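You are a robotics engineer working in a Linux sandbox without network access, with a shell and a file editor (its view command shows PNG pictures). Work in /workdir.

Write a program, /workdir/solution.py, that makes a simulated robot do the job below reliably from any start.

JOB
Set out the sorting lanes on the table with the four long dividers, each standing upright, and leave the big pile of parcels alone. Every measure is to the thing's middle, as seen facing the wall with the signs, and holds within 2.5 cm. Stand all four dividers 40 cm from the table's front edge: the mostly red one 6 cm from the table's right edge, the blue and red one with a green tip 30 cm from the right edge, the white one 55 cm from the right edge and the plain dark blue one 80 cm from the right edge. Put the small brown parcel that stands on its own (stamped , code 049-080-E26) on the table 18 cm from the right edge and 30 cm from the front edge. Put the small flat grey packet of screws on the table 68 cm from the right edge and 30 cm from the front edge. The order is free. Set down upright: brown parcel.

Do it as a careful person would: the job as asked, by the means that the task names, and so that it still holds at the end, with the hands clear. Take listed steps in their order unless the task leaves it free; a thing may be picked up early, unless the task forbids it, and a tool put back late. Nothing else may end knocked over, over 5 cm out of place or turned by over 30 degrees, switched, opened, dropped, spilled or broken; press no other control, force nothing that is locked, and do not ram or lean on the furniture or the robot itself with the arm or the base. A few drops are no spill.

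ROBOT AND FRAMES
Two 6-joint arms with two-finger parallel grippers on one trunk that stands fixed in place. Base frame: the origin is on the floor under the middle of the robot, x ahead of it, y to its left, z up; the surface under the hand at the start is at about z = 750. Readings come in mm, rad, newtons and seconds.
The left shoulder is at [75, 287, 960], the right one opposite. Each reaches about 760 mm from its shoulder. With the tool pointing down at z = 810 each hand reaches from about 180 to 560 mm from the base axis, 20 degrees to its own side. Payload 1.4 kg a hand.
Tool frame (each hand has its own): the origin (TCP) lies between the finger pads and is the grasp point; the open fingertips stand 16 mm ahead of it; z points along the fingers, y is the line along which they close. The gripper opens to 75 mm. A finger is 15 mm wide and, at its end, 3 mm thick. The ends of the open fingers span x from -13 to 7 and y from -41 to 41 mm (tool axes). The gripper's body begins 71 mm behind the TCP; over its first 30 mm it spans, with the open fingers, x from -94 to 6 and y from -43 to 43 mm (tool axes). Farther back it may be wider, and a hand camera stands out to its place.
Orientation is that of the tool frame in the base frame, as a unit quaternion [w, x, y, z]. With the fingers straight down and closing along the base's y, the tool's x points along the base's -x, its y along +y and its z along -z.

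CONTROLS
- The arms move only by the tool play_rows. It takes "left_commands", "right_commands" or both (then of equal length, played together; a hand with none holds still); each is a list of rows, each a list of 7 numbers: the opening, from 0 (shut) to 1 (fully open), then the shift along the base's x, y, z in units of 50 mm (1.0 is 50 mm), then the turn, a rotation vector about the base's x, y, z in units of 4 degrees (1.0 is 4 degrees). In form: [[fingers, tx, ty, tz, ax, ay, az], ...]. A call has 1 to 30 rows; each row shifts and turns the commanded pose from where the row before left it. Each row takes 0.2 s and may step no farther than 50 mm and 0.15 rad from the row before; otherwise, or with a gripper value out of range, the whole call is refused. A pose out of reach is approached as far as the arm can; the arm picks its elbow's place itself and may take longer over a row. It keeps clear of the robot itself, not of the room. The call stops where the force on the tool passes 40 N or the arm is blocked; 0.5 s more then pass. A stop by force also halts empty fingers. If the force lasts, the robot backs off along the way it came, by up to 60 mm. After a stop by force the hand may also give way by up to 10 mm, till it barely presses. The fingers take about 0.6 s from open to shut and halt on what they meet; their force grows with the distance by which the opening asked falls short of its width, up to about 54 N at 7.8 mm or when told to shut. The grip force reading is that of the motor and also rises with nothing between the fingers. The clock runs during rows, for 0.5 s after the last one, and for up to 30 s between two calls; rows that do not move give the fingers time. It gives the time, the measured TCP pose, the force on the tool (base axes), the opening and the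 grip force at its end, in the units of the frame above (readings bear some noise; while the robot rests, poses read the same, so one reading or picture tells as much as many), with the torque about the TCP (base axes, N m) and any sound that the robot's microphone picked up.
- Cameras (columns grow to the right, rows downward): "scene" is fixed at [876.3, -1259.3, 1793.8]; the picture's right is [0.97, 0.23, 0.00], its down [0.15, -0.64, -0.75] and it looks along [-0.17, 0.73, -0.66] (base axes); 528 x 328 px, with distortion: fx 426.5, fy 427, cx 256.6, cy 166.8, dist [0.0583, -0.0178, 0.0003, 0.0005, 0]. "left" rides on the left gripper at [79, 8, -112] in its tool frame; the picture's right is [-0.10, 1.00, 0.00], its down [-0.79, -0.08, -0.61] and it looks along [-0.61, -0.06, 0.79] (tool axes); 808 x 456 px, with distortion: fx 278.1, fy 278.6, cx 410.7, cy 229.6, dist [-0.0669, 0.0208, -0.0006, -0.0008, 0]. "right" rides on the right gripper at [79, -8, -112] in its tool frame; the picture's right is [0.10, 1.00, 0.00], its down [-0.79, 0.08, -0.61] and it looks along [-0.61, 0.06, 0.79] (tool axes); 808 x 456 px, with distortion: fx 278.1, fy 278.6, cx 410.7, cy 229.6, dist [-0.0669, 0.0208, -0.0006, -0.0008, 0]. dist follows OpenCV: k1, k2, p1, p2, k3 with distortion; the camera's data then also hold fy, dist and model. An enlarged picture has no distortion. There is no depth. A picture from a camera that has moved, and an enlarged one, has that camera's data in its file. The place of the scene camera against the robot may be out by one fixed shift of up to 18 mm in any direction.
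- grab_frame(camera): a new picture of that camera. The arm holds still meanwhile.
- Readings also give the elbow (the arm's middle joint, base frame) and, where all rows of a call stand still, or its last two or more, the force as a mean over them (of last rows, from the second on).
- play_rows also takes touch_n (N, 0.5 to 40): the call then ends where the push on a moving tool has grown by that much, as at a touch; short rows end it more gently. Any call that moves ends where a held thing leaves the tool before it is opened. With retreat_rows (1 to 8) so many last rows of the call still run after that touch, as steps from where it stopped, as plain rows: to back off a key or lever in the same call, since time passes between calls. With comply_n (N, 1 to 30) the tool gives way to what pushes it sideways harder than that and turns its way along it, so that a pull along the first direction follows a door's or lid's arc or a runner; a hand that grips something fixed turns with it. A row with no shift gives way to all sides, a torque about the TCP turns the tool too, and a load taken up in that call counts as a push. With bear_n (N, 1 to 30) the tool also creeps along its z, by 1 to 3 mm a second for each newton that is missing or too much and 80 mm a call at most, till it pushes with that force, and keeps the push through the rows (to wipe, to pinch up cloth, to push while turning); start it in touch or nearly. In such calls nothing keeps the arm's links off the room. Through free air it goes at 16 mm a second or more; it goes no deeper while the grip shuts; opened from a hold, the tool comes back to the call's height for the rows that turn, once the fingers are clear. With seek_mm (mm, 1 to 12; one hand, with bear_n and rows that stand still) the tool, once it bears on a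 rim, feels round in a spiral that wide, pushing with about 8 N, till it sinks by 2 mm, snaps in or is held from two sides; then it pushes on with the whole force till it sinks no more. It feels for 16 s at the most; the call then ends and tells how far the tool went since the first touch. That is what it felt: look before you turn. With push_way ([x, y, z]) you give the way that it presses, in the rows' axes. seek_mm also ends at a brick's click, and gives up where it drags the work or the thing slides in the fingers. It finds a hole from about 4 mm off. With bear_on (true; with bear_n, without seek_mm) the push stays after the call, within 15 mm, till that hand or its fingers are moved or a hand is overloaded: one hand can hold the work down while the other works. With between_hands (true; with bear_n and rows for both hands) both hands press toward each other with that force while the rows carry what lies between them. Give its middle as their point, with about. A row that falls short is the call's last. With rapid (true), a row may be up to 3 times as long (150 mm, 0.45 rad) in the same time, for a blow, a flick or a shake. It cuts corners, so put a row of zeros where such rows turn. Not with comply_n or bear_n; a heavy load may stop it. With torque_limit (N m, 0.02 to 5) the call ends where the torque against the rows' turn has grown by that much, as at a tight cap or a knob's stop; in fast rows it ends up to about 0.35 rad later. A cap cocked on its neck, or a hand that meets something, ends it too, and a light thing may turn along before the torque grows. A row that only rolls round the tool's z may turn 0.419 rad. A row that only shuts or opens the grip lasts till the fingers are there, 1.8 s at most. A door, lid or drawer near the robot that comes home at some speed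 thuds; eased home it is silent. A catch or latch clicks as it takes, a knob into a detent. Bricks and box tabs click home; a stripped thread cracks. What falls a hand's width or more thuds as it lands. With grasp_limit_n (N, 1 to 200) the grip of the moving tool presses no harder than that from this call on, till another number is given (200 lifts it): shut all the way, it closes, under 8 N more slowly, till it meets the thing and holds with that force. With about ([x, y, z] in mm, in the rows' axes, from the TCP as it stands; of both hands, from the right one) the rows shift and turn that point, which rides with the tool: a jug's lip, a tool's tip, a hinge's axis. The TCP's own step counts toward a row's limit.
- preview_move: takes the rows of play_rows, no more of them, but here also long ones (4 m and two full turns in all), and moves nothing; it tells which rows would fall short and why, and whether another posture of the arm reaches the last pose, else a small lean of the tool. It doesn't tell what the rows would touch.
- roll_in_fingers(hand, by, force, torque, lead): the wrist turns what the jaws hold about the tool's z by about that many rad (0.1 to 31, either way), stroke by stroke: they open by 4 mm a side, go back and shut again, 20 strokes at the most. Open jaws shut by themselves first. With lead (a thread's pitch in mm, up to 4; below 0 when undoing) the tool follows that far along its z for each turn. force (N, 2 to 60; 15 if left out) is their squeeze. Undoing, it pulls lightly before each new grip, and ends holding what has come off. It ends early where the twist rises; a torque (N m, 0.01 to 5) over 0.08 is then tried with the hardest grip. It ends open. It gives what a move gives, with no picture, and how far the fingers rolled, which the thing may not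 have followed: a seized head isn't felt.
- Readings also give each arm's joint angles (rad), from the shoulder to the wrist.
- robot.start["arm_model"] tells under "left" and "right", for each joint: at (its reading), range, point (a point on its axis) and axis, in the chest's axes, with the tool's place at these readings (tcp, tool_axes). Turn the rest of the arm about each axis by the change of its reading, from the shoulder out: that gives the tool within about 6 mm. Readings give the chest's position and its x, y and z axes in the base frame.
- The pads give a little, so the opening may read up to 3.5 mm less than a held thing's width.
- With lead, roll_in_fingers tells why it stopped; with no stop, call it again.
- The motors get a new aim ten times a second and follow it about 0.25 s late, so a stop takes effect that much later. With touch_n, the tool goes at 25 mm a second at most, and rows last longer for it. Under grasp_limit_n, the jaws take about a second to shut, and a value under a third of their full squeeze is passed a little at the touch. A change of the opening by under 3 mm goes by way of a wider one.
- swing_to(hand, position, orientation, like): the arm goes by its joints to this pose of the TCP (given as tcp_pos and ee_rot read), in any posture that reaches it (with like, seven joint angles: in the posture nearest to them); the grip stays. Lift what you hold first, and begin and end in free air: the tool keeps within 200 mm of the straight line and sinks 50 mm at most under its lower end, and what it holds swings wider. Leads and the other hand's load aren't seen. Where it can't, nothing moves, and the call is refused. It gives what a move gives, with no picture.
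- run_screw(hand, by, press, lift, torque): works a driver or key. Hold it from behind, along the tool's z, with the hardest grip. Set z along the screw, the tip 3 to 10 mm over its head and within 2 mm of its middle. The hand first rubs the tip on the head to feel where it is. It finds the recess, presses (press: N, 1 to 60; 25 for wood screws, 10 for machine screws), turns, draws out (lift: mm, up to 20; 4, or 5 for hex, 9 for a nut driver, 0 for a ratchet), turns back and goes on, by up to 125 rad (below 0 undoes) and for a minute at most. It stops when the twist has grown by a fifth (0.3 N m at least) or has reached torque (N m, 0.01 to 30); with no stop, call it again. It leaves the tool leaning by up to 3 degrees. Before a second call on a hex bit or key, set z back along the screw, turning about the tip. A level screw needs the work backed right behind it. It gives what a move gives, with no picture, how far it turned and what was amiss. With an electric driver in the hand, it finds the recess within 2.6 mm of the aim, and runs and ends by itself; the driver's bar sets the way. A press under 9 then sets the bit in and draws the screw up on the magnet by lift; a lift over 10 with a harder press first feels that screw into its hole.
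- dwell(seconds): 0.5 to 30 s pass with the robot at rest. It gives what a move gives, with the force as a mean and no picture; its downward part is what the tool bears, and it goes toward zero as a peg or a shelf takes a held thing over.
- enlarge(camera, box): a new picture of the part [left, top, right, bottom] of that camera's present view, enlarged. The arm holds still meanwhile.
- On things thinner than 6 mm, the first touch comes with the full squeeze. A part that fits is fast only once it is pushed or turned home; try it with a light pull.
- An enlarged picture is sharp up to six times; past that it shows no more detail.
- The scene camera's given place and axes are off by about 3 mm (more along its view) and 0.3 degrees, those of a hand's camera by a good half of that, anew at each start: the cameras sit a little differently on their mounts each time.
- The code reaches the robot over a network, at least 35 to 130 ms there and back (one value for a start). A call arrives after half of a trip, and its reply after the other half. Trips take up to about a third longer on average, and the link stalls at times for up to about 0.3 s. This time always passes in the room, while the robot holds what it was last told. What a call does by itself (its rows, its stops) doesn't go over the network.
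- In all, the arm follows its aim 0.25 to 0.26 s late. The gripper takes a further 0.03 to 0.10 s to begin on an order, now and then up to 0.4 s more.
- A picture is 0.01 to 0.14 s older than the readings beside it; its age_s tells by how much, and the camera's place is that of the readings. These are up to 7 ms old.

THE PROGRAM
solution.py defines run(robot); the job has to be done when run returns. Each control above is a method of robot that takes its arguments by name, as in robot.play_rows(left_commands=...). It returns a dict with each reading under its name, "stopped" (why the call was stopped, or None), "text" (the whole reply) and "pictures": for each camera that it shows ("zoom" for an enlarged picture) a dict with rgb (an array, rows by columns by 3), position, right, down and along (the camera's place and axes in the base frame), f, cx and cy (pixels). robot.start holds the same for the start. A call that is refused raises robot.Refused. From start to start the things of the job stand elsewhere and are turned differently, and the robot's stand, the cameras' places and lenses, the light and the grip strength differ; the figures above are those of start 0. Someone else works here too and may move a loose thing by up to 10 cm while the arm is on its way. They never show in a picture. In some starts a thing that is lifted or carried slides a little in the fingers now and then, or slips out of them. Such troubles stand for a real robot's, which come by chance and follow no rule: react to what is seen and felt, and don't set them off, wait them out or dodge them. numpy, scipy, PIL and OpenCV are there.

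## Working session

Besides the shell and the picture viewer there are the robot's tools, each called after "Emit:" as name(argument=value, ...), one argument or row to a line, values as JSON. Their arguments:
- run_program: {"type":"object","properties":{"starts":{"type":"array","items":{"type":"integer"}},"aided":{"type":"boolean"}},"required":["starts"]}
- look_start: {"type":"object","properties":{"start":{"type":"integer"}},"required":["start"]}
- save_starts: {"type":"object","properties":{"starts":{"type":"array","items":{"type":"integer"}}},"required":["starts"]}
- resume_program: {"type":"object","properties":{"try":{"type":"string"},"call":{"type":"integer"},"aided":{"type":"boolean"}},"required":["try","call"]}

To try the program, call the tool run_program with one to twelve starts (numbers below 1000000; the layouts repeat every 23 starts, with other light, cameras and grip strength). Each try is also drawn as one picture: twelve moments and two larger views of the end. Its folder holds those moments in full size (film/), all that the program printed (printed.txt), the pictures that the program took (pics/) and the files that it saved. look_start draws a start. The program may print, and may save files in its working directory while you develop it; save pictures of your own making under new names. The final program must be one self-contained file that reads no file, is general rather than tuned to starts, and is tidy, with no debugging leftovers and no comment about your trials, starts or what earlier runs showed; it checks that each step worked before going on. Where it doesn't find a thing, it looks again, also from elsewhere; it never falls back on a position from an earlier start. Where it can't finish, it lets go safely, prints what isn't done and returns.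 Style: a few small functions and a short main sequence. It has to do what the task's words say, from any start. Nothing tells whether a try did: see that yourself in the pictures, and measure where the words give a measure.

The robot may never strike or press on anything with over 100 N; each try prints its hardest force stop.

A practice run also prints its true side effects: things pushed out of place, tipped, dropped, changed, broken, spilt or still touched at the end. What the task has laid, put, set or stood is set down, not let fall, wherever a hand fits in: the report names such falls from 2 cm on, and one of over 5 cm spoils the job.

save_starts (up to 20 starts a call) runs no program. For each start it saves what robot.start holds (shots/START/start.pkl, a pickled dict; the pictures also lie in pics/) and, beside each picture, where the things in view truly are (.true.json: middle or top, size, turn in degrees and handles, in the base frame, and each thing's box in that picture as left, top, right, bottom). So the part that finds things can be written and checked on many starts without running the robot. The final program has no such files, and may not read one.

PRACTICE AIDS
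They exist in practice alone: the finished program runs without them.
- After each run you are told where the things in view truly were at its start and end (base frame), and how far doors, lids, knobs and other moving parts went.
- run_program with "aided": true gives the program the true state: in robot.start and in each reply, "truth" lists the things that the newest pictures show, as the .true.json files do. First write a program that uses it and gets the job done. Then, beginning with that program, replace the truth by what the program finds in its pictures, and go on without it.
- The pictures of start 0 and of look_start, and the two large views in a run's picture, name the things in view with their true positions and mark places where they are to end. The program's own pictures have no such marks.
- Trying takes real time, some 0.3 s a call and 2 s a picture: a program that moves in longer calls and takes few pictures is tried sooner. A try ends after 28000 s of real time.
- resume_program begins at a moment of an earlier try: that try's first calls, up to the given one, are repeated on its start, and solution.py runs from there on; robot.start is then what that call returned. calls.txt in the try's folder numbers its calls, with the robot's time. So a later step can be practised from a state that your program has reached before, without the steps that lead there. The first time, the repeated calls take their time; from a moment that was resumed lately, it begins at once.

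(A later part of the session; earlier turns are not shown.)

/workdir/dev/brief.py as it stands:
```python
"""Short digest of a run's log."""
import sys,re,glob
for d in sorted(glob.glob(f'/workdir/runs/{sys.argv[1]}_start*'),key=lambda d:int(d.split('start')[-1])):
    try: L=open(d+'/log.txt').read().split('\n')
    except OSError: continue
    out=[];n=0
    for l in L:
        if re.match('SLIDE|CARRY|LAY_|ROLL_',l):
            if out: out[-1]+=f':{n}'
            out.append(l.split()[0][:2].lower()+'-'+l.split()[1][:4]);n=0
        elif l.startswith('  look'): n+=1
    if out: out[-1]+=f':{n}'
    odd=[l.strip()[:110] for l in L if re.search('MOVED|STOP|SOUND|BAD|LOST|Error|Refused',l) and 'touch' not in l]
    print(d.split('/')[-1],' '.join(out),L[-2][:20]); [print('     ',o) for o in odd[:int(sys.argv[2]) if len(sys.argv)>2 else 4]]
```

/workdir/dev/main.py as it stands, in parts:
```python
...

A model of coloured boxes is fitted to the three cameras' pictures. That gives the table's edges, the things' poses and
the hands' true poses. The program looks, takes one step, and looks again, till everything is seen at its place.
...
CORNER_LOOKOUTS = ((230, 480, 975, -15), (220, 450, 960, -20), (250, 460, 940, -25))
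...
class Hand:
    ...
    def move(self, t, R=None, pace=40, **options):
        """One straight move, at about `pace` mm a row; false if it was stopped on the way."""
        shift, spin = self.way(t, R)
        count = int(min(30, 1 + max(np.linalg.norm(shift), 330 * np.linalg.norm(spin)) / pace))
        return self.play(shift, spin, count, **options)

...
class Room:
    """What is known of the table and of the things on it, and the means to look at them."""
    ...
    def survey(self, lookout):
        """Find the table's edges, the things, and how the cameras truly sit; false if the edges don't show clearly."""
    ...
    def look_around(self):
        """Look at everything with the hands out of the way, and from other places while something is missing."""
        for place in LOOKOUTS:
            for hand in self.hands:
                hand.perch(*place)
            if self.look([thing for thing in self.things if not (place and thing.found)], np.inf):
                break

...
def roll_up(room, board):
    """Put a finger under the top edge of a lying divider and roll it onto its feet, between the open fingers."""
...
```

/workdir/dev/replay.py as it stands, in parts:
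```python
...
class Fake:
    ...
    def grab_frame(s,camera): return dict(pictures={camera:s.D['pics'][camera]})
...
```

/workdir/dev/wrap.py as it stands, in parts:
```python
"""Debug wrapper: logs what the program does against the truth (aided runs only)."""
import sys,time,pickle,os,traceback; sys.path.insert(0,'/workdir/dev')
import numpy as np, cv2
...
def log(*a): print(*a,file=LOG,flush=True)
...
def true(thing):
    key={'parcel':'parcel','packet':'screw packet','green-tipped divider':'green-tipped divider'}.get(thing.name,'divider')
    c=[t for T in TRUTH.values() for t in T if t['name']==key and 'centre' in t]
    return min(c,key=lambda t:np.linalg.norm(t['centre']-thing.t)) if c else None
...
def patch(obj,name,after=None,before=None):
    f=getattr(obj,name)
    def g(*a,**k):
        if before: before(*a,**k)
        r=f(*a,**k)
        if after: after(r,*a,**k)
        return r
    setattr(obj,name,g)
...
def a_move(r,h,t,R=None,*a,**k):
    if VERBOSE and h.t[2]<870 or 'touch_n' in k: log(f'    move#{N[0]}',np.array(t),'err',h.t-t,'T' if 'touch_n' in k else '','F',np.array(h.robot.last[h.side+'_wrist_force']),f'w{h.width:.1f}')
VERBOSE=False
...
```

Emit:
run_program(
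  starts=[2005,2013,2020,2022,2028,2036,2043,2045,2051,2059,2066,2068],
  aided=true,
)

```text
start 2005: the program ran to its end; ended at 412 s after 342 calls; force stops 0; side effects: none; picture: runs/057_start2005/film.png
truly, at the start (base frame, mm): divider middle [686.0, -418.0, 786.0], turned -90.0 degrees; sorting table top [795.0, -50.0, 750.0], turned -90.0 degrees; parcel middle [350.0, -260.0, 790.0], turned 0.0 degrees; green-tipped divider middle [628.0, -70.0, 786.0], turned -90.0 degrees; divider middle [652.0, 84.0, 786.0], turned -90.0 degrees; screw packet middle [432.0, 194.0, 758.0], turned 75.0 degrees; divider middle [291.0, 164.0, 801.0], turned -90.0 degrees
truly, at the end (base frame, mm): divider middle [572.0, -504.0, 786.0], turned -90.0 degrees; sorting table top [795.0, -50.0, 750.0], turned -90.0 degrees; parcel middle [473.0, -377.0, 790.0], turned -1.0 degrees; green-tipped divider middle [569.0, -263.0, 786.0], turned -91.0 degrees; divider middle [571.0, -14.0, 786.0], turned -91.0 degrees; screw packet middle [465.0, 117.0, 758.0], turned 0.0 degrees; divider middle [572.0, 238.0, 786.0], turned -91.0 degrees

start 2013: the program ran to its end; ended at 493 s after 398 calls; force stops 0; side effects: none; picture: runs/057_start2013/film.png
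truly, at the start (base frame, mm): divider middle [433.0, -239.0, 759.0], turned 0.0 degrees; sorting table top [845.0, 50.0, 750.0], turned -90.0 degrees; parcel middle [400.0, -159.0, 790.0], turned -1.0 degrees; green-tipped divider middle [545.0, -11.0, 786.0], turned -90.0 degrees; divider middle [554.0, 211.0, 786.0], turned -90.0 degrees; screw packet middle [493.0, 342.0, 758.0], turned -27.0 degrees; divider middle [701.0, 506.0, 786.0], turned -90.0 degrees
truly, at the end (base frame, mm): divider middle [619.0, -402.0, 786.0], turned -90.0 degrees; parcel middle [524.0, -279.0, 790.0], turned -1.0 degrees; green-tipped divider middle [619.0, -154.0, 786.0], turned -91.0 degrees; divider middle [618.0, 89.0, 786.0], turned -91.0 degrees; screw packet middle [518.0, 220.0, 758.0], turned 0.0 degrees; divider middle [618.0, 342.0, 786.0], turned -89.0 degrees

start 2020: the program ran to its end; ended at 736 s after 553 calls; force stops 0; side effects: none; picture: runs/057_start2020/film.png
truly, at the start (base frame, mm): divider middle [656.0, -307.0, 786.0], turned -92.0 degrees; sorting table top [795.0, 0.0, 750.0], turned -90.0 degrees; parcel middle [350.0, -210.0, 790.0], turned 0.0 degrees; green-tipped divider middle [595.0, 7.0, 786.0], turned -90.0 degrees; divider middle [443.0, 117.0, 761.0], turned -180.0 degrees; screw packet middle [385.0, 269.0, 758.0], turned -69.0 degrees; divider middle [606.0, 422.0, 786.0], turned -90.0 degrees
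truly, at the end (base frame, mm): divider middle [574.0, -449.0, 786.0], turned -90.0 degrees; sorting table top [795.0, 0.0, 750.0], turned -90.0 degrees; parcel middle [471.0, -323.0, 790.0], turned -2.0 degrees; green-tipped divider middle [570.0, -201.0, 786.0], turned -91.0 degrees; divider middle [567.0, -36.0, 771.0], turned -173.0 degrees; screw packet middle [470.0, 177.0, 758.0], turned 1.0 degrees; divider middle [570.0, 290.0, 786.0], turned -90.0 degrees
Not done: the white divider is not at its place.

start 2022: the program ran to its end; ended at 491 s after 422 calls; force stops 0; side effects: none; picture: runs/057_start2022/film.png
truly, at the start (base frame, mm): divider middle [695.0, -366.0, 786.0], turned -90.0 degrees; sorting table top [795.0, 0.0, 750.0], turned -90.0 degrees; parcel middle [350.0, -210.0, 790.0], turned 0.0 degrees; green-tipped divider middle [541.0, -38.0, 786.0], turned -90.0 degrees; divider middle [598.0, 191.0, 771.0], turned -63.0 degrees; screw packet middle [528.0, 289.0, 758.0], turned -171.0 degrees; divider middle [476.0, 484.0, 786.0], turned -90.0 degrees
truly, at the end (base frame, mm): divider middle [570.0, -454.0, 786.0], turned -90.0 degrees; parcel middle [474.0, -332.0, 790.0], turned -2.0 degrees; green-tipped divider middle [568.0, -210.0, 786.0], turned -90.0 degrees; divider middle [571.0, 37.0, 786.0], turned -89.0 degrees; screw packet middle [470.0, 170.0, 758.0], turned 180.0 degrees; divider middle [567.0, 288.0, 786.0], turned -91.0 degrees

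start 2028: the program ran to its end; ended at 452 s after 347 calls; force stops 0; side effects: none; picture: runs/057_start2028/film.png
truly, at the start (base frame, mm): divider middle [686.0, -418.0, 786.0], turned -90.0 degrees; sorting table top [795.0, -50.0, 750.0], turned -90.0 degrees; parcel middle [350.0, -260.0, 790.0], turned 0.0 degrees; green-tipped divider middle [628.0, -70.0, 786.0], turned -90.0 degrees; divider middle [652.0, 84.0, 786.0], turned -90.0 degrees; screw packet middle [432.0, 194.0, 758.0], turned 75.0 degrees; divider middle [291.0, 164.0, 801.0], turned -90.0 degrees
truly, at the end (base frame, mm): divider middle [571.0, -502.0, 786.0], turned -91.0 degrees; sorting table top [795.0, -50.0, 750.0], turned -90.0 degrees; parcel middle [471.0, -375.0, 790.0], turned -1.0 degrees; green-tipped divider middle [569.0, -262.0, 786.0], turned -91.0 degrees; divider middle [569.0, -9.0, 786.0], turned -90.0 degrees; screw packet middle [467.0, 113.0, 758.0], turned 0.0 degrees; divider middle [572.0, 237.0, 786.0], turned -91.0 degrees

start 2036: the program ran to its end; ended at 456 s after 393 calls; force stops 0; side effects: none; picture: runs/057_start2036/film.png
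truly, at the start (base frame, mm): divider middle [433.0, -239.0, 759.0], turned 0.0 degrees; sorting table top [845.0, 50.0, 750.0], turned -90.0 degrees; parcel middle [400.0, -159.0, 790.0], turned -1.0 degrees; green-tipped divider middle [545.0, -11.0, 786.0], turned -90.0 degrees; divider middle [554.0, 211.0, 786.0], turned -90.0 degrees; screw packet middle [493.0, 342.0, 758.0], turned -27.0 degrees; divider middle [701.0, 506.0, 786.0], turned -90.0 degrees
truly, at the end (base frame, mm): divider middle [621.0, -398.0, 786.0], turned -91.0 degrees; parcel middle [522.0, -281.0, 790.0], turned -1.0 degrees; green-tipped divider middle [617.0, -159.0, 786.0], turned -91.0 degrees; divider middle [619.0, 89.0, 786.0], turned -90.0 degrees; screw packet middle [518.0, 217.0, 758.0], turned -1.0 degrees; divider middle [620.0, 342.0, 786.0], turned -90.0 degrees

start 2043: the program ran to its end; ended at 691 s after 567 calls; force stops 0; side effects: none; picture: runs/057_start2043/film.png
truly, at the start (base frame, mm): divider middle [656.0, -307.0, 786.0], turned -92.0 degrees; sorting table top [795.0, 0.0, 750.0], turned -90.0 degrees; parcel middle [350.0, -210.0, 790.0], turned 0.0 degrees; green-tipped divider middle [595.0, 7.0, 786.0], turned -90.0 degrees; divider middle [443.0, 117.0, 761.0], turned -180.0 degrees; screw packet middle [385.0, 269.0, 758.0], turned -69.0 degrees; divider middle [606.0, 422.0, 786.0], turned -90.0 degrees
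truly, at the end (base frame, mm): divider middle [571.0, -451.0, 786.0], turned -91.0 degrees; sorting table top [795.0, 0.0, 750.0], turned -90.0 degrees; parcel middle [470.0, -326.0, 790.0], turned -1.0 degrees; green-tipped divider middle [568.0, -206.0, 786.0], turned -90.0 degrees; divider middle [568.0, -41.0, 771.0], turned -82.0 degrees; screw packet middle [465.0, 168.0, 758.0], turned 1.0 degrees; divider middle [568.0, 288.0, 786.0], turned -90.0 degrees
Not done: the white divider is not at its place.

start 2045: the program ran to its end; ended at 441 s after 381 calls; force stops 0; side effects: none; picture: runs/057_start2045/film.png
truly, at the start (base frame, mm): divider middle [695.0, -366.0, 786.0], turned -90.0 degrees; sorting table top [795.0, 0.0, 750.0], turned -90.0 degrees; parcel middle [350.0, -210.0, 790.0], turned 0.0 degrees; green-tipped divider middle [541.0, -38.0, 786.0], turned -90.0 degrees; divider middle [598.0, 191.0, 771.0], turned -63.0 degrees; screw packet middle [528.0, 289.0, 758.0], turned -171.0 degrees; divider middle [476.0, 484.0, 786.0], turned -90.0 degrees
truly, at the end (base frame, mm): divider middle [570.0, -454.0, 786.0], turned -91.0 degrees; parcel middle [474.0, -329.0, 790.0], turned 0.0 degrees; green-tipped divider middle [568.0, -210.0, 786.0], turned -90.0 degrees; divider middle [570.0, 37.0, 786.0], turned -90.0 degrees; screw packet middle [471.0, 174.0, 758.0], turned 179.0 degrees; divider middle [565.0, 291.0, 786.0], turned -89.0 degrees

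start 2051: the program ran to its end; ended at 435 s after 356 calls; force stops 0; side effects: none; picture: runs/057_start2051/film.png
truly, at the start (base frame, mm): divider middle [686.0, -418.0, 786.0], turned -90.0 degrees; sorting table top [795.0, -50.0, 750.0], turned -90.0 degrees; parcel middle [350.0, -260.0, 790.0], turned 0.0 degrees; green-tipped divider middle [628.0, -70.0, 786.0], turned -90.0 degrees; divider middle [652.0, 84.0, 786.0], turned -90.0 degrees; screw packet middle [432.0, 194.0, 758.0], turned 75.0 degrees; divider middle [291.0, 164.0, 801.0], turned -90.0 degrees
truly, at the end (base frame, mm): divider middle [569.0, -502.0, 786.0], turned -90.0 degrees; sorting table top [795.0, -50.0, 750.0], turned -90.0 degrees; parcel middle [471.0, -376.0, 790.0], turned -2.0 degrees; green-tipped divider middle [568.0, -261.0, 786.0], turned -91.0 degrees; divider middle [571.0, -14.0, 786.0], turned -90.0 degrees; screw packet middle [464.0, 116.0, 758.0], turned -2.0 degrees; divider middle [570.0, 236.0, 786.0], turned -90.0 degrees

start 2059: the program ran to its end; ended at 475 s after 391 calls; force stops 0; side effects: none; picture: runs/057_start2059/film.png
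truly, at the start (base frame, mm): divider middle [433.0, -239.0, 759.0], turned 0.0 degrees; sorting table top [845.0, 50.0, 750.0], turned -90.0 degrees; parcel middle [400.0, -159.0, 790.0], turned -1.0 degrees; green-tipped divider middle [545.0, -11.0, 786.0], turned -90.0 degrees; divider middle [554.0, 211.0, 786.0], turned -90.0 degrees; screw packet middle [493.0, 342.0, 758.0], turned -27.0 degrees; divider middle [701.0, 506.0, 786.0], turned -90.0 degrees
truly, at the end (base frame, mm): divider middle [616.0, -399.0, 786.0], turned -90.0 degrees; sorting table top [845.0, 50.0, 750.0], turned -90.0 degrees; parcel middle [521.0, -281.0, 790.0], turned 1.0 degrees; green-tipped divider middle [616.0, -162.0, 786.0], turned -91.0 degrees; divider middle [617.0, 91.0, 786.0], turned -90.0 degrees; screw packet middle [516.0, 224.0, 758.0], turned 1.0 degrees; divider middle [621.0, 338.0, 786.0], turned -90.0 degrees

start 2066: the program ran to its end; ended at 415 s after 345 calls; force stops 0; side effects: none; picture: runs/057_start2066/film.png
truly, at the start (base frame, mm): divider middle [656.0, -307.0, 786.0], turned -92.0 degrees; sorting table top [795.0, 0.0, 750.0], turned -90.0 degrees; parcel middle [350.0, -210.0, 790.0], turned 0.0 degrees; green-tipped divider middle [595.0, 7.0, 786.0], turned -90.0 degrees; divider middle [443.0, 117.0, 761.0], turned -180.0 degrees; screw packet middle [385.0, 269.0, 758.0], turned -69.0 degrees; divider middle [606.0, 422.0, 786.0], turned -90.0 degrees
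truly, at the end (base frame, mm): divider middle [572.0, -452.0, 786.0], turned -91.0 degrees; parcel middle [469.0, -324.0, 790.0], turned 2.0 degrees; green-tipped divider middle [570.0, -204.0, 786.0], turned -91.0 degrees; divider middle [570.0, 41.0, 786.0], turned -90.0 degrees; screw packet middle [472.0, 175.0, 758.0], turned 1.0 degrees; divider middle [567.0, 289.0, 786.0], turned -90.0 degrees

start 2068: the program ran to its end; ended at 419 s after 362 calls; force stops 0; side effects: none; picture: runs/057_start2068/film.png
truly, at the start (base frame, mm): divider middle [695.0, -366.0, 786.0], turned -90.0 degrees; sorting table top [795.0, 0.0, 750.0], turned -90.0 degrees; parcel middle [350.0, -210.0, 790.0], turned 0.0 degrees; green-tipped divider middle [541.0, -38.0, 786.0], turned -90.0 degrees; divider middle [598.0, 191.0, 771.0], turned -63.0 degrees; screw packet middle [528.0, 289.0, 758.0], turned -171.0 degrees; divider middle [476.0, 484.0, 786.0], turned -90.0 degrees
truly, at the end (base frame, mm): divider middle [571.0, -453.0, 786.0], turned -91.0 degrees; parcel middle [472.0, -332.0, 790.0], turned -1.0 degrees; green-tipped divider middle [567.0, -214.0, 786.0], turned -91.0 degrees; divider middle [568.0, 38.0, 786.0], turned -89.0 degrees; screw packet middle [472.0, 178.0, 758.0], turned -179.0 degrees; divider middle [567.0, 289.0, 786.0], turned -91.0 degrees
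```

```bash
cd /workdir && cp dev/main_054.py solution.py; python3 dev/brief.py 057 4
```

```text
057_start2005 sl-red:6 ca-parc:3 la-blue:4 sl-gree:6 sl-whit:5 ca-pack:3 ro-blue:3 sl-blue:7 done 1059s
057_start2013 ca-parc:3 la-red:4 ro-red:3 sl-red:9 ca-parc:3 sl-gree:7 sl-whit:5 ca-pack:3 sl-blue:7 done 1248s
      BAD white [570. 211. 786.] -0.0 sh0.89 e[14.  1.  0.] ey-0.0 tilt0
      BAD white [571. 211. 786.] -0.0 sh0.89 e[15.  1.  0.] ey-0.0 tilt0
      BAD white [564. 211. 786.] -0.0 sh0.89 e[9. 1. 0.] ey-0.0 tilt0
      BAD white [569. 211. 786.] -0.0 sh0.90 e[14.  1.  0.] ey-0.0 tilt0
057_start2020 sl-red:6 ca-parc:3 sl-gree:6 la-whit:3 la-whit:4 ro-whit:3 ro-whit:3 ro-whit:3 ro-whit:3 la-whit:4 ro-whit:3 ca-pack:3 sl-blue:5 done 1699s
057_start2022 sl-red:7 ca-parc:3 sl-gree:6 la-whit:4 ro-whit:3 sl-whit:4 ca-pack:6 sl-blue:9 ca-pack:3 done 1282s
057_start2028 sl-red:6 ca-parc:3 la-blue:4 sl-gree:6 sl-whit:5 ca-pack:3 ro-blue:3 sl-blue:7 done 1109s
057_start2036 ca-parc:3 la-red:4 ro-red:3 sl-red:6 ca-parc:3 sl-gree:7 sl-whit:6 ca-pack:3 sl-blue:7 done 1175s
      MOVED [ 517. -283.  790.] parce [ 541. -273.  790.] -29.3 sh0.43 e[20. 10.  0.] ey-28.3 tilt0
057_start2043 sl-red:6 ca-parc:3 sl-gree:7 la-whit:5 ro-whit:3 ro-whit:3 ro-whit:3 la-whit:4 ro-whit:3 ro-whit:7 ro-whit:7 ca-pack:3 sl-blue:5 done 1683s
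057_start2045 sl-red:6 ca-parc:5 sl-gree:6 la-whit:4 ro-whit:3 sl-whit:4 ca-pack:3 sl-blue:9 done 1113s
057_start2051 sl-red:6 ca-parc:3 la-blue:4 sl-gree:6 sl-whit:5 ca-pack:3 ro-blue:3 sl-blue:7 done 1111s
057_start2059 ca-parc:3 la-red:4 ro-red:3 sl-red:7 ca-parc:3 sl-gree:6 sl-whit:6 ca-pack:3 sl-blue:7 done 1198s
      BAD white [568. 213. 786.] 0.1 sh0.87 e[15.  1.  0.] ey0.1 tilt0
      BAD white [568. 213. 786.] 0.1 sh0.87 e[14.  1.  0.] ey0.1 tilt0
      BAD white [568. 213. 786.] 0.1 sh0.87 e[15.  1.  0.] ey0.1 tilt0
      BAD white [568. 213. 786.] 0.2 sh0.87 e[15.  0.  0.] ey0.2 tilt0
057_start2066 sl-red:6 ca-parc:3 sl-gree:6 la-whit:4 ro-whit:3 sl-whit:5 ca-pack:3 sl-blue:5 done 1078s
057_start2068 sl-red:6 ca-parc:3 sl-gree:6 la-whit:4 ro-whit:3 sl-whit:4 ca-pack:3 sl-blue:9 done 1084s
```

```bash
cd /workdir && grep -n -A60 "LAY_OUT" runs/057_start2020/log.txt | cut -c1-165 | head -62; echo; grep -n -A32 "LAY_OUT" runs/057_start2043/log.txt | cut -c1-165 | head -33
```

```text
39:LAY_OUT white divider goal [570.  35. 759.]
40-  look#150 white [443. 112. 761.] 7.5 sh0.94 LYING e[ 1.  2. -0.] ey-82.5 tilt90 | l [359.2  79.6 893. ] y8.2 w75.0
41-  look#155 white [443. 112. 761.] 7.6 sh0.95 LYING e[ 0.  2. -0.] ey-82.4 tilt90 | l [361.9  87.  839. ] y7.7 w75.0
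42-    move#160 [361.  88. 779.] err [ 2. -3.  9.] T F [-0.  1.  1.] w75.0
43-  look#164 white [443. 111. 760.] 7.6 sh0.95 LYING e[ 0.  2. -1.] ey-82.4 tilt90 | l [360.9  87.8 778.4] y8.2 w75.0
44-      STOP 170 touch
45-    move#170 [362. 104. 753.] err [ 4. -2. 17.] T F [-0.  0.  1.] w75.0
46-      STOP 171 touch
47-    move#171 [362. 104. 753.] err [ 2. -1. 17.] T F [-0.  0.  1.] w75.0
48-    jaws 0 -> l [368.7  97.1 771.7] y7.7 w0.0
49-look#179 gre[ 1. -7.] red[-3. -2.] blu[ -38. -131.] whi[ 130. -106.]LYING par[ 2. -7.] pac[ 84. -98.]
50:LAY_OUT white divider goal [570.  35. 760.]
51-  look#185 white [439. 142. 761.] 4.8 sh0.94 LYING e[0. 2. 0.] ey-85.2 tilt90 | l [356.5 114.  894.3] y5.5 w75.0
52-  look#190 white [439. 142. 762.] 4.8 sh0.95 LYING e[0. 2. 1.] ey-85.2 tilt90 | l [357.4 121.4 838.2] y5.2 w75.0
53-    move#193 [356. 122. 778.] err [ 3. -3.  9.] T F [ 0. -0.  1.] w75.0
54-  look#197 white [439. 142. 760.] 4.9 sh0.95 LYING e[ 0.  2. -1.] ey-85.1 tilt90 | l [355.5 122.  778.7] y5.0 w75.0
55-      STOP 201 touch
56-    move#201 [353. 143. 749.] err [ 3. -2. 15.] T F [-1.  0.  0.] w75.0
57-      STOP 202 touch
58-    move#202 [353. 143. 749.] err [ 1. -1. 15.] T F [0. 0. 1.] w75.0
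59-    jaws 0 -> l [355.5 141.6 764.1] y3.7 w70.6
60-  look#206 white [438. 151. 759.] 3.5 sh0.95 LYING e[-1.  1. -2.] ey-83.5 tilt90 | l [358.5 142.9 765.5] y3.8 w70.6
61-look#221 gre[ 1. -7.] red[-3. -2.] blu[ -38. -132.] whi[ -0. -16.]LYING par[ 2. -7.] pac[ 84. -98.]
62-ROLL_UP white divider goal [570.  35. 769.]
63-  look#228 white [569.  52. 771.] -0.6 sh0.94 LYING e[-2.  2. -0.] ey5.4 tilt90 | l [451.9 104.8 902. ] y-1.4 w35.6
64-  look#233 white [569.  52. 771.] -0.6 sh0.93 LYING e[-2.  3. -0.] ey5.4 tilt90 | l [448.6 100.6 838.5] y-1.5 w35.6
65-    move#236 [450. 106. 780.] err [ 4. -0.  2.] T F [-1.  1.  1.] w35.6
66-  look#240 white [569.  52. 771.] -0.5 sh0.90 LYING e[-2.  2. -0.] ey5.5 tilt90 | l [451.8 106.5 780. ] y0.4 w35.6
67-      STOP 241 touch
68-    move#241 [452. 107. 760.] err [-1. -1. 13.] T F [-0. -0. -1.] w35.5
69-      STOP 242 touch
70-    move#242 [452. 107. 760.] err [-1. -0. 14.] T F [ 1.  1. -1.] w35.5
71-look#261 gre[ 1. -7.] red[-2. -2.] blu[ -36. -133.] whi[-1. 13.]LYING par[ 2. -7.] pac[ 85. -98.]
72-ROLL_UP white divider goal [570.  35. 770.]
73-  look#268 white [569.  26. 771.] 3.3 sh0.94 LYING e[-1.  3. -0.] ey3.3 tilt90 | l [389.1  63.  905.1] y2.7 w35.6
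74-  look#273 white [569.  25. 771.] 3.4 sh0.93 LYING e[-1.  3. -0.] ey3.4 tilt90 | l [382.6  63.6 837.8] y3.2 w35.6
75-    move#276 [388.  67. 780.] err [ 2. -1.  3.] T F [0. 1. 2.] w35.6
76-  look#280 white [569.  25. 771.] 3.5 sh0.91 LYING e[-1.  2. -0.] ey3.5 tilt90 | l [387.3  67.6 780.6] y3.6 w35.6
77-      STOP 281 touch
78-    move#281 [387.  68. 761.] err [-1.  0. 12.] T F [ 2. -1. -2.] w35.5
79-      STOP 282 touch
80-    move#282 [387.  68. 761.] err [-1. -0. 12.] T F [ 0.  1. -2.] w35.5
81-look#302 gre[ 1. -7.] red[-2. -2.] blu[ -34. -134.] whi[ 0. 26.]LYING par[ 2. -6.] pac[ 85. -98.]
82-ROLL_UP white divider goal [570.  35. 769.]
83-  look#309 white [569.  10. 771.] 5.7 sh0.95 LYING e[-2.  2. -0.] ey12.7 tilt90 | l [385.7  43.1 900.8] y5.7 w35.6
84-  look#314 white [569.  10. 771.] 5.8 sh0.94 LYING e[-2.  2. -0.] ey12.8 tilt90 | l [380.5  39.7 839.3] y5.6 w35.6
85-    move#319 [385.  44. 780.] err [ 1. -0.  5.] T F [-1. -0.  3.] w35.6
86-  look#323 white [569.  10. 771.] 5.8 sh0.91 LYING e[-2.  2. -0.] ey12.8 tilt90 | l [385.9  44.2 780.2] y5.4 w35.6
87-      STOP 324 touch
88-    move#324 [386.  44. 760.] err [-2. -1. 13.] T F [ 0.  1. -0.] w35.6
89-      STOP 325 touch
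90-    move#325 [386.  44. 760.] err [-1. -1. 13.] T F [ 1.  0. -2.] w35.5
91-look#343 gre[ 1. -7.] red[-3. -2.] blu[ -35. -134.] whi[-3. 45.]LYING par[ 2. -6.] pac[ 85. -99.]
92-ROLL_UP white divider goal [570.  35. 770.]
93-  look#350 white [571.  -6. 771.] 8.2 sh0.94 LYING e[-2.  2. -0.] ey0.2 tilt90 | l [385.5  16.8 904.6] y8.7 w35.6
94-  look#355 white [571.  -6. 771.] 8.2 sh0.93 LYING e[-2.  2. -0.] ey0.2 tilt90 | l [381.6  16.8 837.5] y8.0 w35.6
95-    move#360 [386.  20. 780.] err [ 4. -2.  9.] T F [-2.  1.  4.] w35.6
96-  look#364 white [571.  -6. 771.] 8.2 sh0.92 LYING e[-2.  2. -0.] ey0.2 tilt90 | l [386.8  19.8 781.1] y8.3 w35.6
97-      STOP 365 touch
98-    move#365 [387.  20. 761.] err [-0.  0. 13.] T F [ 3. -1. -4.] w35.5
99-      STOP 366 touch
100-    move#366 [387.  20. 761.] err [ 1. -0. 12.] T F [-1. -0. -0.] w35.5

41:LAY_OUT white divider goal [573.  30. 761.]
42-  look#156 white [444. 110. 760.] 7.2 sh0.90 LYING e[-2.  4. -1.] ey-82.8 tilt90 | l [358.5  75.8 896.5] y7.7 w75.0
43-  look#161 white [444. 110. 761.] 7.2 sh0.90 LYING e[-2.  3. -0.] ey-82.8 tilt90 | l [360.3  86.  873.9] y7.0 w75.0
44-  look#165 white [444. 110. 761.] 7.2 sh0.91 LYING e[-2.  3. -0.] ey-82.8 tilt90 | l [363.9  86.5 838.3] y7.4 w75.0
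45-    move#170 [362.  87. 776.] err [ 1. -2.  5.] T F [ 0. -0.  1.] w75.0
46-  look#174 white [444. 110. 760.] 6.9 sh0.93 LYING e[-2.  3. -1.] ey-83.1 tilt90 | l [361.   88.1 778.3] y7.5 w75.0
47-      STOP 180 touch
48-    move#180 [363. 109. 749.] err [-1. -1. 20.] T F [-0. -1.  0.] w75.0
49-      STOP 181 touch
50-    move#181 [363. 109. 749.] err [-2. -1. 20.] T F [-0.  0.  0.] w75.0
51-    jaws 0 -> l [360.5 108.6 769.2] y5.7 w70.6
52-  look#185 white [443. 121. 757.] 6.1 sh0.94 LYING e[-3.  5. -4.] ey-84.9 tilt90 | l [362.4 112.  771.2] y5.7 w70.6
53-look#199 gre[ 2. -4.] red[0. 1.] blu[ -37. -131.] whi[ -4. -15.]LYING par[ 2. -3.] pac[ 85. -99.]
54-ROLL_UP white divider goal [573.  30. 770.]
55-  look#206 white [575.  45. 771.] -0.1 sh0.92 LYING e[-1.  1. -0.] ey-3.1 tilt90 | l [455.7  95.5 909.1] y-2.8 w35.5
56-  look#212 white [576.  44. 771.] -0.1 sh0.93 LYING e[-0.  1. -0.] ey-3.1 tilt90 | l [456.1  93.3 836.8] y-0.0 w35.5
57-    move#217 [457.  96. 780.] err [ 4. -0.  8.] T F [-0.  0.  2.] w35.5
58-  look#221 white [575.  44. 771.] -0.2 sh0.93 LYING e[-1.  1. -0.] ey-3.2 tilt90 | l [457.   93.9 780.7] y-0.4 w35.5
59-      STOP 222 touch
60-    move#222 [457.  94. 761.] err [-1.  0. 14.] T F [ 2.  0. -1.] w35.5
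61-      STOP 223 touch
62-    move#223 [457.  94. 761.] err [-0. -0. 14.] T F [ 3. -0. -2.] w35.5
63-look#240 gre[ 2. -4.] red[0. 1.] blu[ -35. -131.] whi[-5. 12.]LYING par[ 1. -3.] pac[ 86. -98.]
64-ROLL_UP white divider goal [573.  30. 770.]
65-  look#247 white [576.  16. 771.] 3.8 sh0.92 LYING e[-0.  1. -0.] ey-1.2 tilt90 | l [395.9  57.6 898.3] y3.9 w35.5
66-  look#252 white [576.  16. 771.] 3.8 sh0.93 LYING e[ 0.  1. -0.] ey-1.2 tilt90 | l [389.3  52.5 839.7] y3.6 w35.5
67-    move#256 [394.  56. 780.] err [3. 1. 4.] T F [-0. -1.  4.] w35.5
68-  look#260 white [576.  16. 771.] 3.9 sh0.92 LYING e[-0.  1. -0.] ey-1.1 tilt90 | l [396.3  55.1 781.6] y3.6 w35.5
69-      STOP 261 touch
70-    move#261 [396.  55. 762.] err [-1.  0. 13.] T F [-0.  1. -3.] w35.5
71-      STOP 262 touch
72-    move#262 [396.  55. 762.] err [-0.  0. 13.] T F [-0. -0. -1.] w35.5
73-look#279 gre[ 2. -4.] red[0. 1.] blu[ -36. -131.] whi[-6. 32.]LYING par[ 2. -3.] pac[ 85. -98.]
```

View /workdir/runs/057_start2020/film.png

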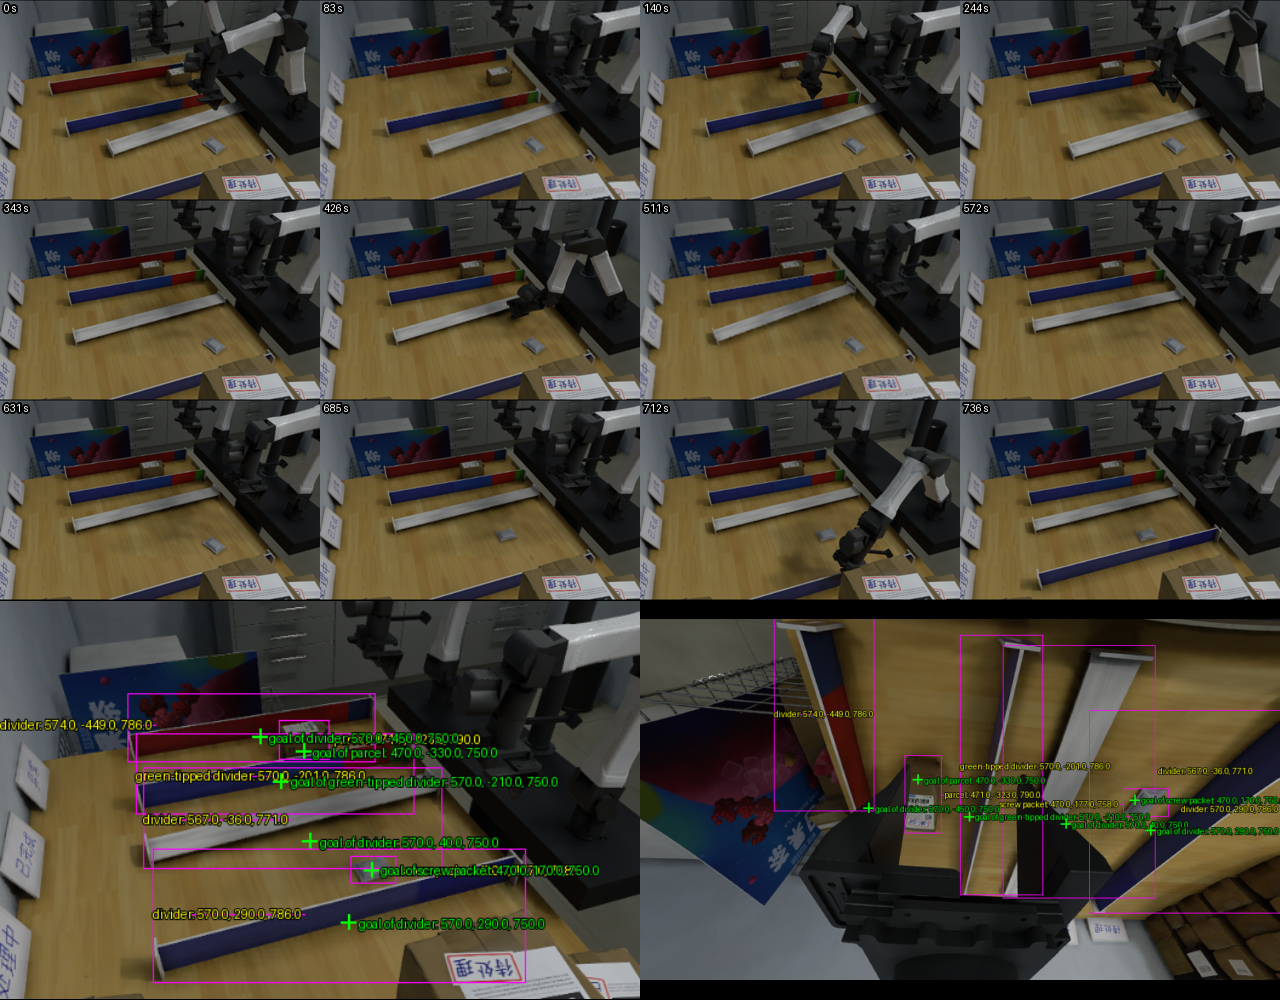

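```bash
cd /workdir && for s in 2066 2022 2045 2005 2013; do grep -A9 "ROLL_UP" runs/057_start$s/log.txt | cut -c1-150 | grep -E "ROLL|move|^look" ; done; grep -n "ROLL_UP" -B1 runs/057_start2020/log.txt | head -3 | cut -c1-60; grep -n ROLL_UP -B1 runs/057_start2043/log.txt | head -2| cut -c1-60; ls dev/*.py | tr '\n' ' '
```

```text
ROLL_UP white divider goal [571.  34. 770.]
    move#201 [452. 107. 780.] err [ 5. -0. 12.] T F [-0. -0.  2.] w35.6
    move#206 [452. 110. 758.] err [-0.  0. 15.] T F [ 1. -1. -2.] w35.6
    move#207 [452. 110. 758.] err [-0.  0. 15.] T F [-0.  0. -1.] w35.6
look#226 gre[ 0. -4.] red[-1.  1.] blu[ -38. -130.] whi[-3. 55.] par[ 3. -6.] pac[ 84. -98.]
ROLL_UP white divider goal [565.  42. 770.]
    move#205 [487. 153. 780.] err [ 5.  0. 13.] T F [0. 0. 1.] w36.0
    move#210 [486. 154. 760.] err [-1. -1. 16.] T F [-0. -0. -0.] w36.0
    move#211 [486. 154. 760.] err [-1. -1. 16.] T F [ 2. -0. -1.] w36.0
look#231 gre[ 1. -2.] red[0. 1.] blu[  92. -196.] whi[-7. 15.] par[-3. -1.] pac[ -58. -121.]
ROLL_UP white divider goal [567.  43. 770.]
    move#214 [490. 153. 780.] err [ 3. -1.  9.] T F [-2.  0.  2.] w35.7
    move#219 [489. 154. 760.] err [-2. -1. 16.] T F [ 1.  1. -1.] w35.3
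    move#220 [489. 154. 760.] err [-2. -1. 16.] T F [ 3.  1. -0.] w35.3
look#239 gre[ 0. -1.] red[-0.  2.] blu[  91. -196.] whi[-4.  9.] par[-4. -3.] pac[ -58. -121.]
ROLL_UP blue divider goal [571. 236. 771.]
    move#268 [580. 349. 780.] err [ 1. -1.  3.] T F [-0.  1.  2.] w36.0
    move#273 [580. 348. 760.] err [-2.  1. 16.] T F [-2.  1.  0.] w36.0
    move#274 [580. 348. 760.] err [-2.  0. 16.] T F [ 4. -1.  0.] w36.0
look#292 gre[1. 2.] red[-2.  2.] blu[  -1. -233.] whi[-2.  4.] par[-1. -6.] pac[5. 2.]
ROLL_UP red divider goal [ 621. -401.  769.]
    move#98 [ 578. -303.  780.] err [ 2. -1.  5.] T F [-3.  1.  2.] w35.7
    move#103 [ 577. -304.  761.] err [-0.  0. 17.] T F [-1. -0.  0.] w35.7
    move#104 [ 577. -304.  761.] err [-0.  1. 16.] T F [-5.  2.  6.] w35.5
look#124 gre[  74. -148.] red[  -1. -208.] blu[ -84. -167.] whi[  50. -121.] par[ 106. -162.] pac[  25. -123.]
61-look#221 gre[ 1. -7.] red[-3. -2.] blu[ -38. -132.] whi[ 
62:ROLL_UP white divider goal [570.  35. 769.]
--
53-look#199 gre[ 2. -4.] red[0. 1.] blu[ -37. -131.] whi[ -4
54:ROLL_UP white divider goal [573.  30. 770.]
dev/brief.py dev/cam.py dev/cls.py dev/collect1.py dev/collect2.py dev/colstat.py dev/evl.py dev/kin.py dev/legs.py dev/main.py dev/main_028.py dev/main_034.py dev/main_035.py dev/main_037.py dev/main_044.py dev/main_046.py dev/main_054.py dev/mot.py dev/p1.py dev/replay.py dev/see.py dev/see_old.py dev/sheet.py dev/surv.py dev/t1.py dev/t10.py dev/t11.py dev/t12.py dev/t13.py dev/t14.py dev/t15.py dev/t16.py dev/t17.py dev/t18.py dev/t19.py dev/t2.py dev/t20.py dev/t21.py dev/t22.py dev/t23.py dev/t24.py dev/t25.py dev/t26.py dev/t27.py dev/t28.py dev/t29.py dev/t3.py dev/t30.py dev/t31.py dev/t32.py dev/t33.py dev/t34.py dev/t35.py dev/t4.py dev/t5.py dev/t6.py dev/t7.py dev/t8.py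 dev/t9.py dev/viz.py dev/wrap.py dev/x1.py dev/x2.py dev/x3.py 
```

```bash
cd /workdir && cat > dev/x4.py <<'EOF'
"""One roll-up with the truth and a picture after every move."""
import sys; sys.path.insert(0,"/workdir/dev")
import wrap, main, numpy as np, cv2
from main import *
def body(robot):
    room = Room(robot); room.survey(CORNER_LOOKOUTS[0]); room.look_around()
    board = next(t for t in room.things if not t.upright); n=[0]
    def after(r,h,t,R=None,*a,**k):
        if h.t[2]<845 and h.opening<40:
            rep=robot.grab_frame(camera=h.side); tr=wrap.true(board); n[0]+=1
            cv2.imwrite(f'step{n[0]:02d}.png',rep['pictures'][h.side]['rgb'][...,::-1])
            tips=[h.t+h.R@(0,s*h.width/2,16) for s in (1,-1)]; low=min(tips,key=lambda p:p[2])
            wrap.log(n[0],'aim',np.array(t),'at',h.t,'roll %.0f'%np.degrees(np.arcsin(h.R[2,1])),'lowtip',low,'F',np.array(robot.last[h.side+'_wrist_force']),'w%.1f'%h.width,'board',tr and (np.array(tr['centre'])+room.off,tr['tilt']))
    wrap.patch(Hand,'move',after)
    roll_up(room,board); room.look_around()
def run(robot):
    wrap.run(robot, body)
EOF
cat > solution.py <<'EOF'
import sys; sys.path.insert(0,"/workdir/dev")
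from x4 import run
EOF
```

```text
(no output)
```

Emit:
resume_program(
  try="057_start2020",
  call=221,
  aided=true,
)

```text
start 2020: the program ran to its end; ended at 370 s after 81 calls; force stops 0; side effects: none; picture: runs/058_start2020/film.png
truly, at the start (base frame, mm): divider middle [656.0, -307.0, 786.0], turned -92.0 degrees; sorting table top [795.0, 0.0, 750.0], turned -90.0 degrees; parcel middle [350.0, -210.0, 790.0], turned 0.0 degrees; green-tipped divider middle [595.0, 7.0, 786.0], turned -90.0 degrees; divider middle [443.0, 117.0, 761.0], turned -180.0 degrees; screw packet middle [385.0, 269.0, 758.0], turned -69.0 degrees; divider middle [606.0, 422.0, 786.0], turned -90.0 degrees
truly, at the end (base frame, mm): divider middle [574.0, -449.0, 786.0], turned -90.0 degrees; sorting table top [795.0, 0.0, 750.0], turned -90.0 degrees; parcel middle [471.0, -323.0, 790.0], turned -2.0 degrees; green-tipped divider middle [570.0, -201.0, 786.0], turned -91.0 degrees; divider middle [573.0, 38.0, 771.0], turned -91.0 degrees; screw packet middle [385.0, 269.0, 758.0], turned -69.0 degrees; divider middle [606.0, 422.0, 786.0], turned -90.0 degrees
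```

```bash
cd /workdir && cut -c1-200 runs/058*/log.txt | tail -n +8 | grep -v "move#" | head -60
```

```text
look#14 gre[-1. -8.] red[-3. -2.] blu[ -39. -133.] whi[ -2. -17.]LYING par[ 1. -7.] pac[ 83. -99.]
  look#22 white [570.  53. 771.] -0.5 sh0.94 LYING e[-0.  0. -0.] ey5.5 tilt90 | l [450.6 105.5 901.8] y-0.6 w35.6
1 aim [451. 106. 840.] at [452. 105. 840.] roll -48 lowtip [458. 106. 817.] F [ 0. -1.  2.] w35.6 board (array([570.,  53., 771.]), 90)
  look#28 white [570.  53. 771.] -0.6 sh0.94 LYING e[-0.  0. -0.] ey5.4 tilt90 | l [449.5 101.2 839.1] y-1.6 w35.6
2 aim [451. 106. 840.] at [448. 107. 838.] roll -48 lowtip [454. 107. 815.] F [-4. -0.  2.] w35.6 board (array([570.,  53., 771.]), 90)
3 aim [451. 106. 840.] at [451. 107. 840.] roll -48 lowtip [457. 108. 816.] F [-4. -0.  2.] w35.6 board (array([570.,  53., 771.]), 90)
4 aim [451. 106. 840.] at [451. 107. 840.] roll -48 lowtip [457. 107. 816.] F [-4. -0.  0.] w35.6 board (array([570.,  53., 771.]), 90)
5 aim [451. 106. 840.] at [451. 106. 840.] roll -48 lowtip [457. 107. 817.] F [-2.  0.  1.] w35.6 board (array([570.,  53., 771.]), 90)
6 aim [451. 106. 780.] at [456. 105. 784.] roll -48 lowtip [463. 106. 761.] F [-1.  0.  2.] w35.6 board (array([570.,  53., 771.]), 90)
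7 aim [451. 106. 780.] at [452. 106. 781.] roll -48 lowtip [458. 106. 758.] F [1. 0. 2.] w35.6 board (array([570.,  53., 771.]), 90)
  look#43 white [569.  52. 771.] -0.5 sh0.90 LYING e[-1. -0. -0.] ey5.5 tilt90 | l [453.5 107.1 780. ] y-0.0 w35.6
      STOP 44 touch
8 aim [454. 107. 760.] at [453. 107. 773.] roll -49 lowtip [459. 107. 750.] F [-1. -0. -1.] w35.5 board (array([570.,  53., 771.]), 90)
9 aim [454. 107. 760.] at [453. 107. 773.] roll -50 lowtip [459. 107. 750.] F [-4.  2.  6.] w35.4 board (array([570.,  53., 771.]), 90)
10 aim [451. 105. 778.] at [453. 106. 772.] roll -49 lowtip [459. 107. 749.] F [-2.  2.  2.] w35.4 board (array([570.,  53., 771.]), 90)
11 aim [451. 105. 778.] at [452. 106. 773.] roll -47 lowtip [458. 107. 750.] F [ 3.  0. -3.] w35.5 board (array([570.,  53., 771.]), 90)
12 aim [451. 105. 778.] at [450. 106. 773.] roll -47 lowtip [455. 107. 750.] F [ 5.  0. -4.] w35.6 board (array([570.,  53., 771.]), 90)
13 aim [451. 105. 778.] at [448. 107. 775.] roll -47 lowtip [453. 108. 751.] F [-1. -1. -0.] w35.6 board (array([570.,  53., 771.]), 90)
14 aim [451.  72. 778.] at [446.  72. 781.] roll -48 lowtip [451.  73. 757.] F [-0.  2.  0.] w35.6 board (array([569.,  49., 771.]), 90)
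15 aim [451.  72. 778.] at [453.  71. 782.] roll -48 lowtip [460.  72. 759.] F [-2.  1.  2.] w35.6 board (array([570.,  53., 771.]), 90)
16 aim [451.  72. 778.] at [452.  72. 778.] roll -48 lowtip [458.  72. 755.] F [-2.  1.  2.] w35.6 board (array([570.,  53., 771.]), 90)
17 aim [451.  72. 778.] at [452.  72. 778.] roll -48 lowtip [458.  73. 755.] F [-0.  1.  1.] w35.6 board (array([570.,  53., 771.]), 90)
18 aim [450.  61. 798.] at [445.  65. 787.] roll -47 lowtip [451.  67. 764.] F [ 0.  1. -3.] w35.6 board (array([570.,  53., 771.]), 90)
19 aim [450.  49. 813.] at [451.  47. 813.] roll -48 lowtip [457.  48. 790.] F [-0.  1. -3.] w35.6 board (array([570.,  53., 771.]), 90)
20 aim [450.  33. 824.] at [450.  32. 825.] roll -45 lowtip [456.  34. 802.] F [ 0.  0. -2.] w35.6 board (array([570.,  53., 771.]), 90)
21 aim [450.  13. 828.] at [453.  12. 835.] roll -30 lowtip [459.  20. 813.] F [-6.  4.  1.] w35.6 board (array([570.,  53., 771.]), 90)
22 aim [450.  -7. 826.] at [451.  -7. 830.] roll -15 lowtip [456.   6. 811.] F [-4.  4. -0.] w35.6 board (array([570.,  53., 771.]), 90)
23 aim [450. -27. 819.] at [449. -28. 820.] roll 0 lowtip [456. -45. 805.] F [-9.  8. -0.] w35.6 board (array([570.,  53., 771.]), 90)
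look#81 gre[-0. -8.] red[-4. -2.] blu[ -37. -133.] whi[-4.  5.]LYING par[ 1. -8.] pac[ 83. -99.]
done 174s
```

```bash
cd /workdir && python3 - <<'EOF'
import cv2,numpy as np
ims=[]
for n in (13,14,15,17,18,19,20,21,22):
    im=cv2.imread(f'runs/058_start2020/step{n:02d}.png')[0:380,130:690].copy(); cv2.putText(im,str(n),(8,28),0,1,(0,255,255),2); ims.append(im)
cv2.imwrite('v/a.png',np.vstack([np.hstack(ims[i:i+3]) for i in (0,3,6)]))
EOF
```

```text
(no output)
```

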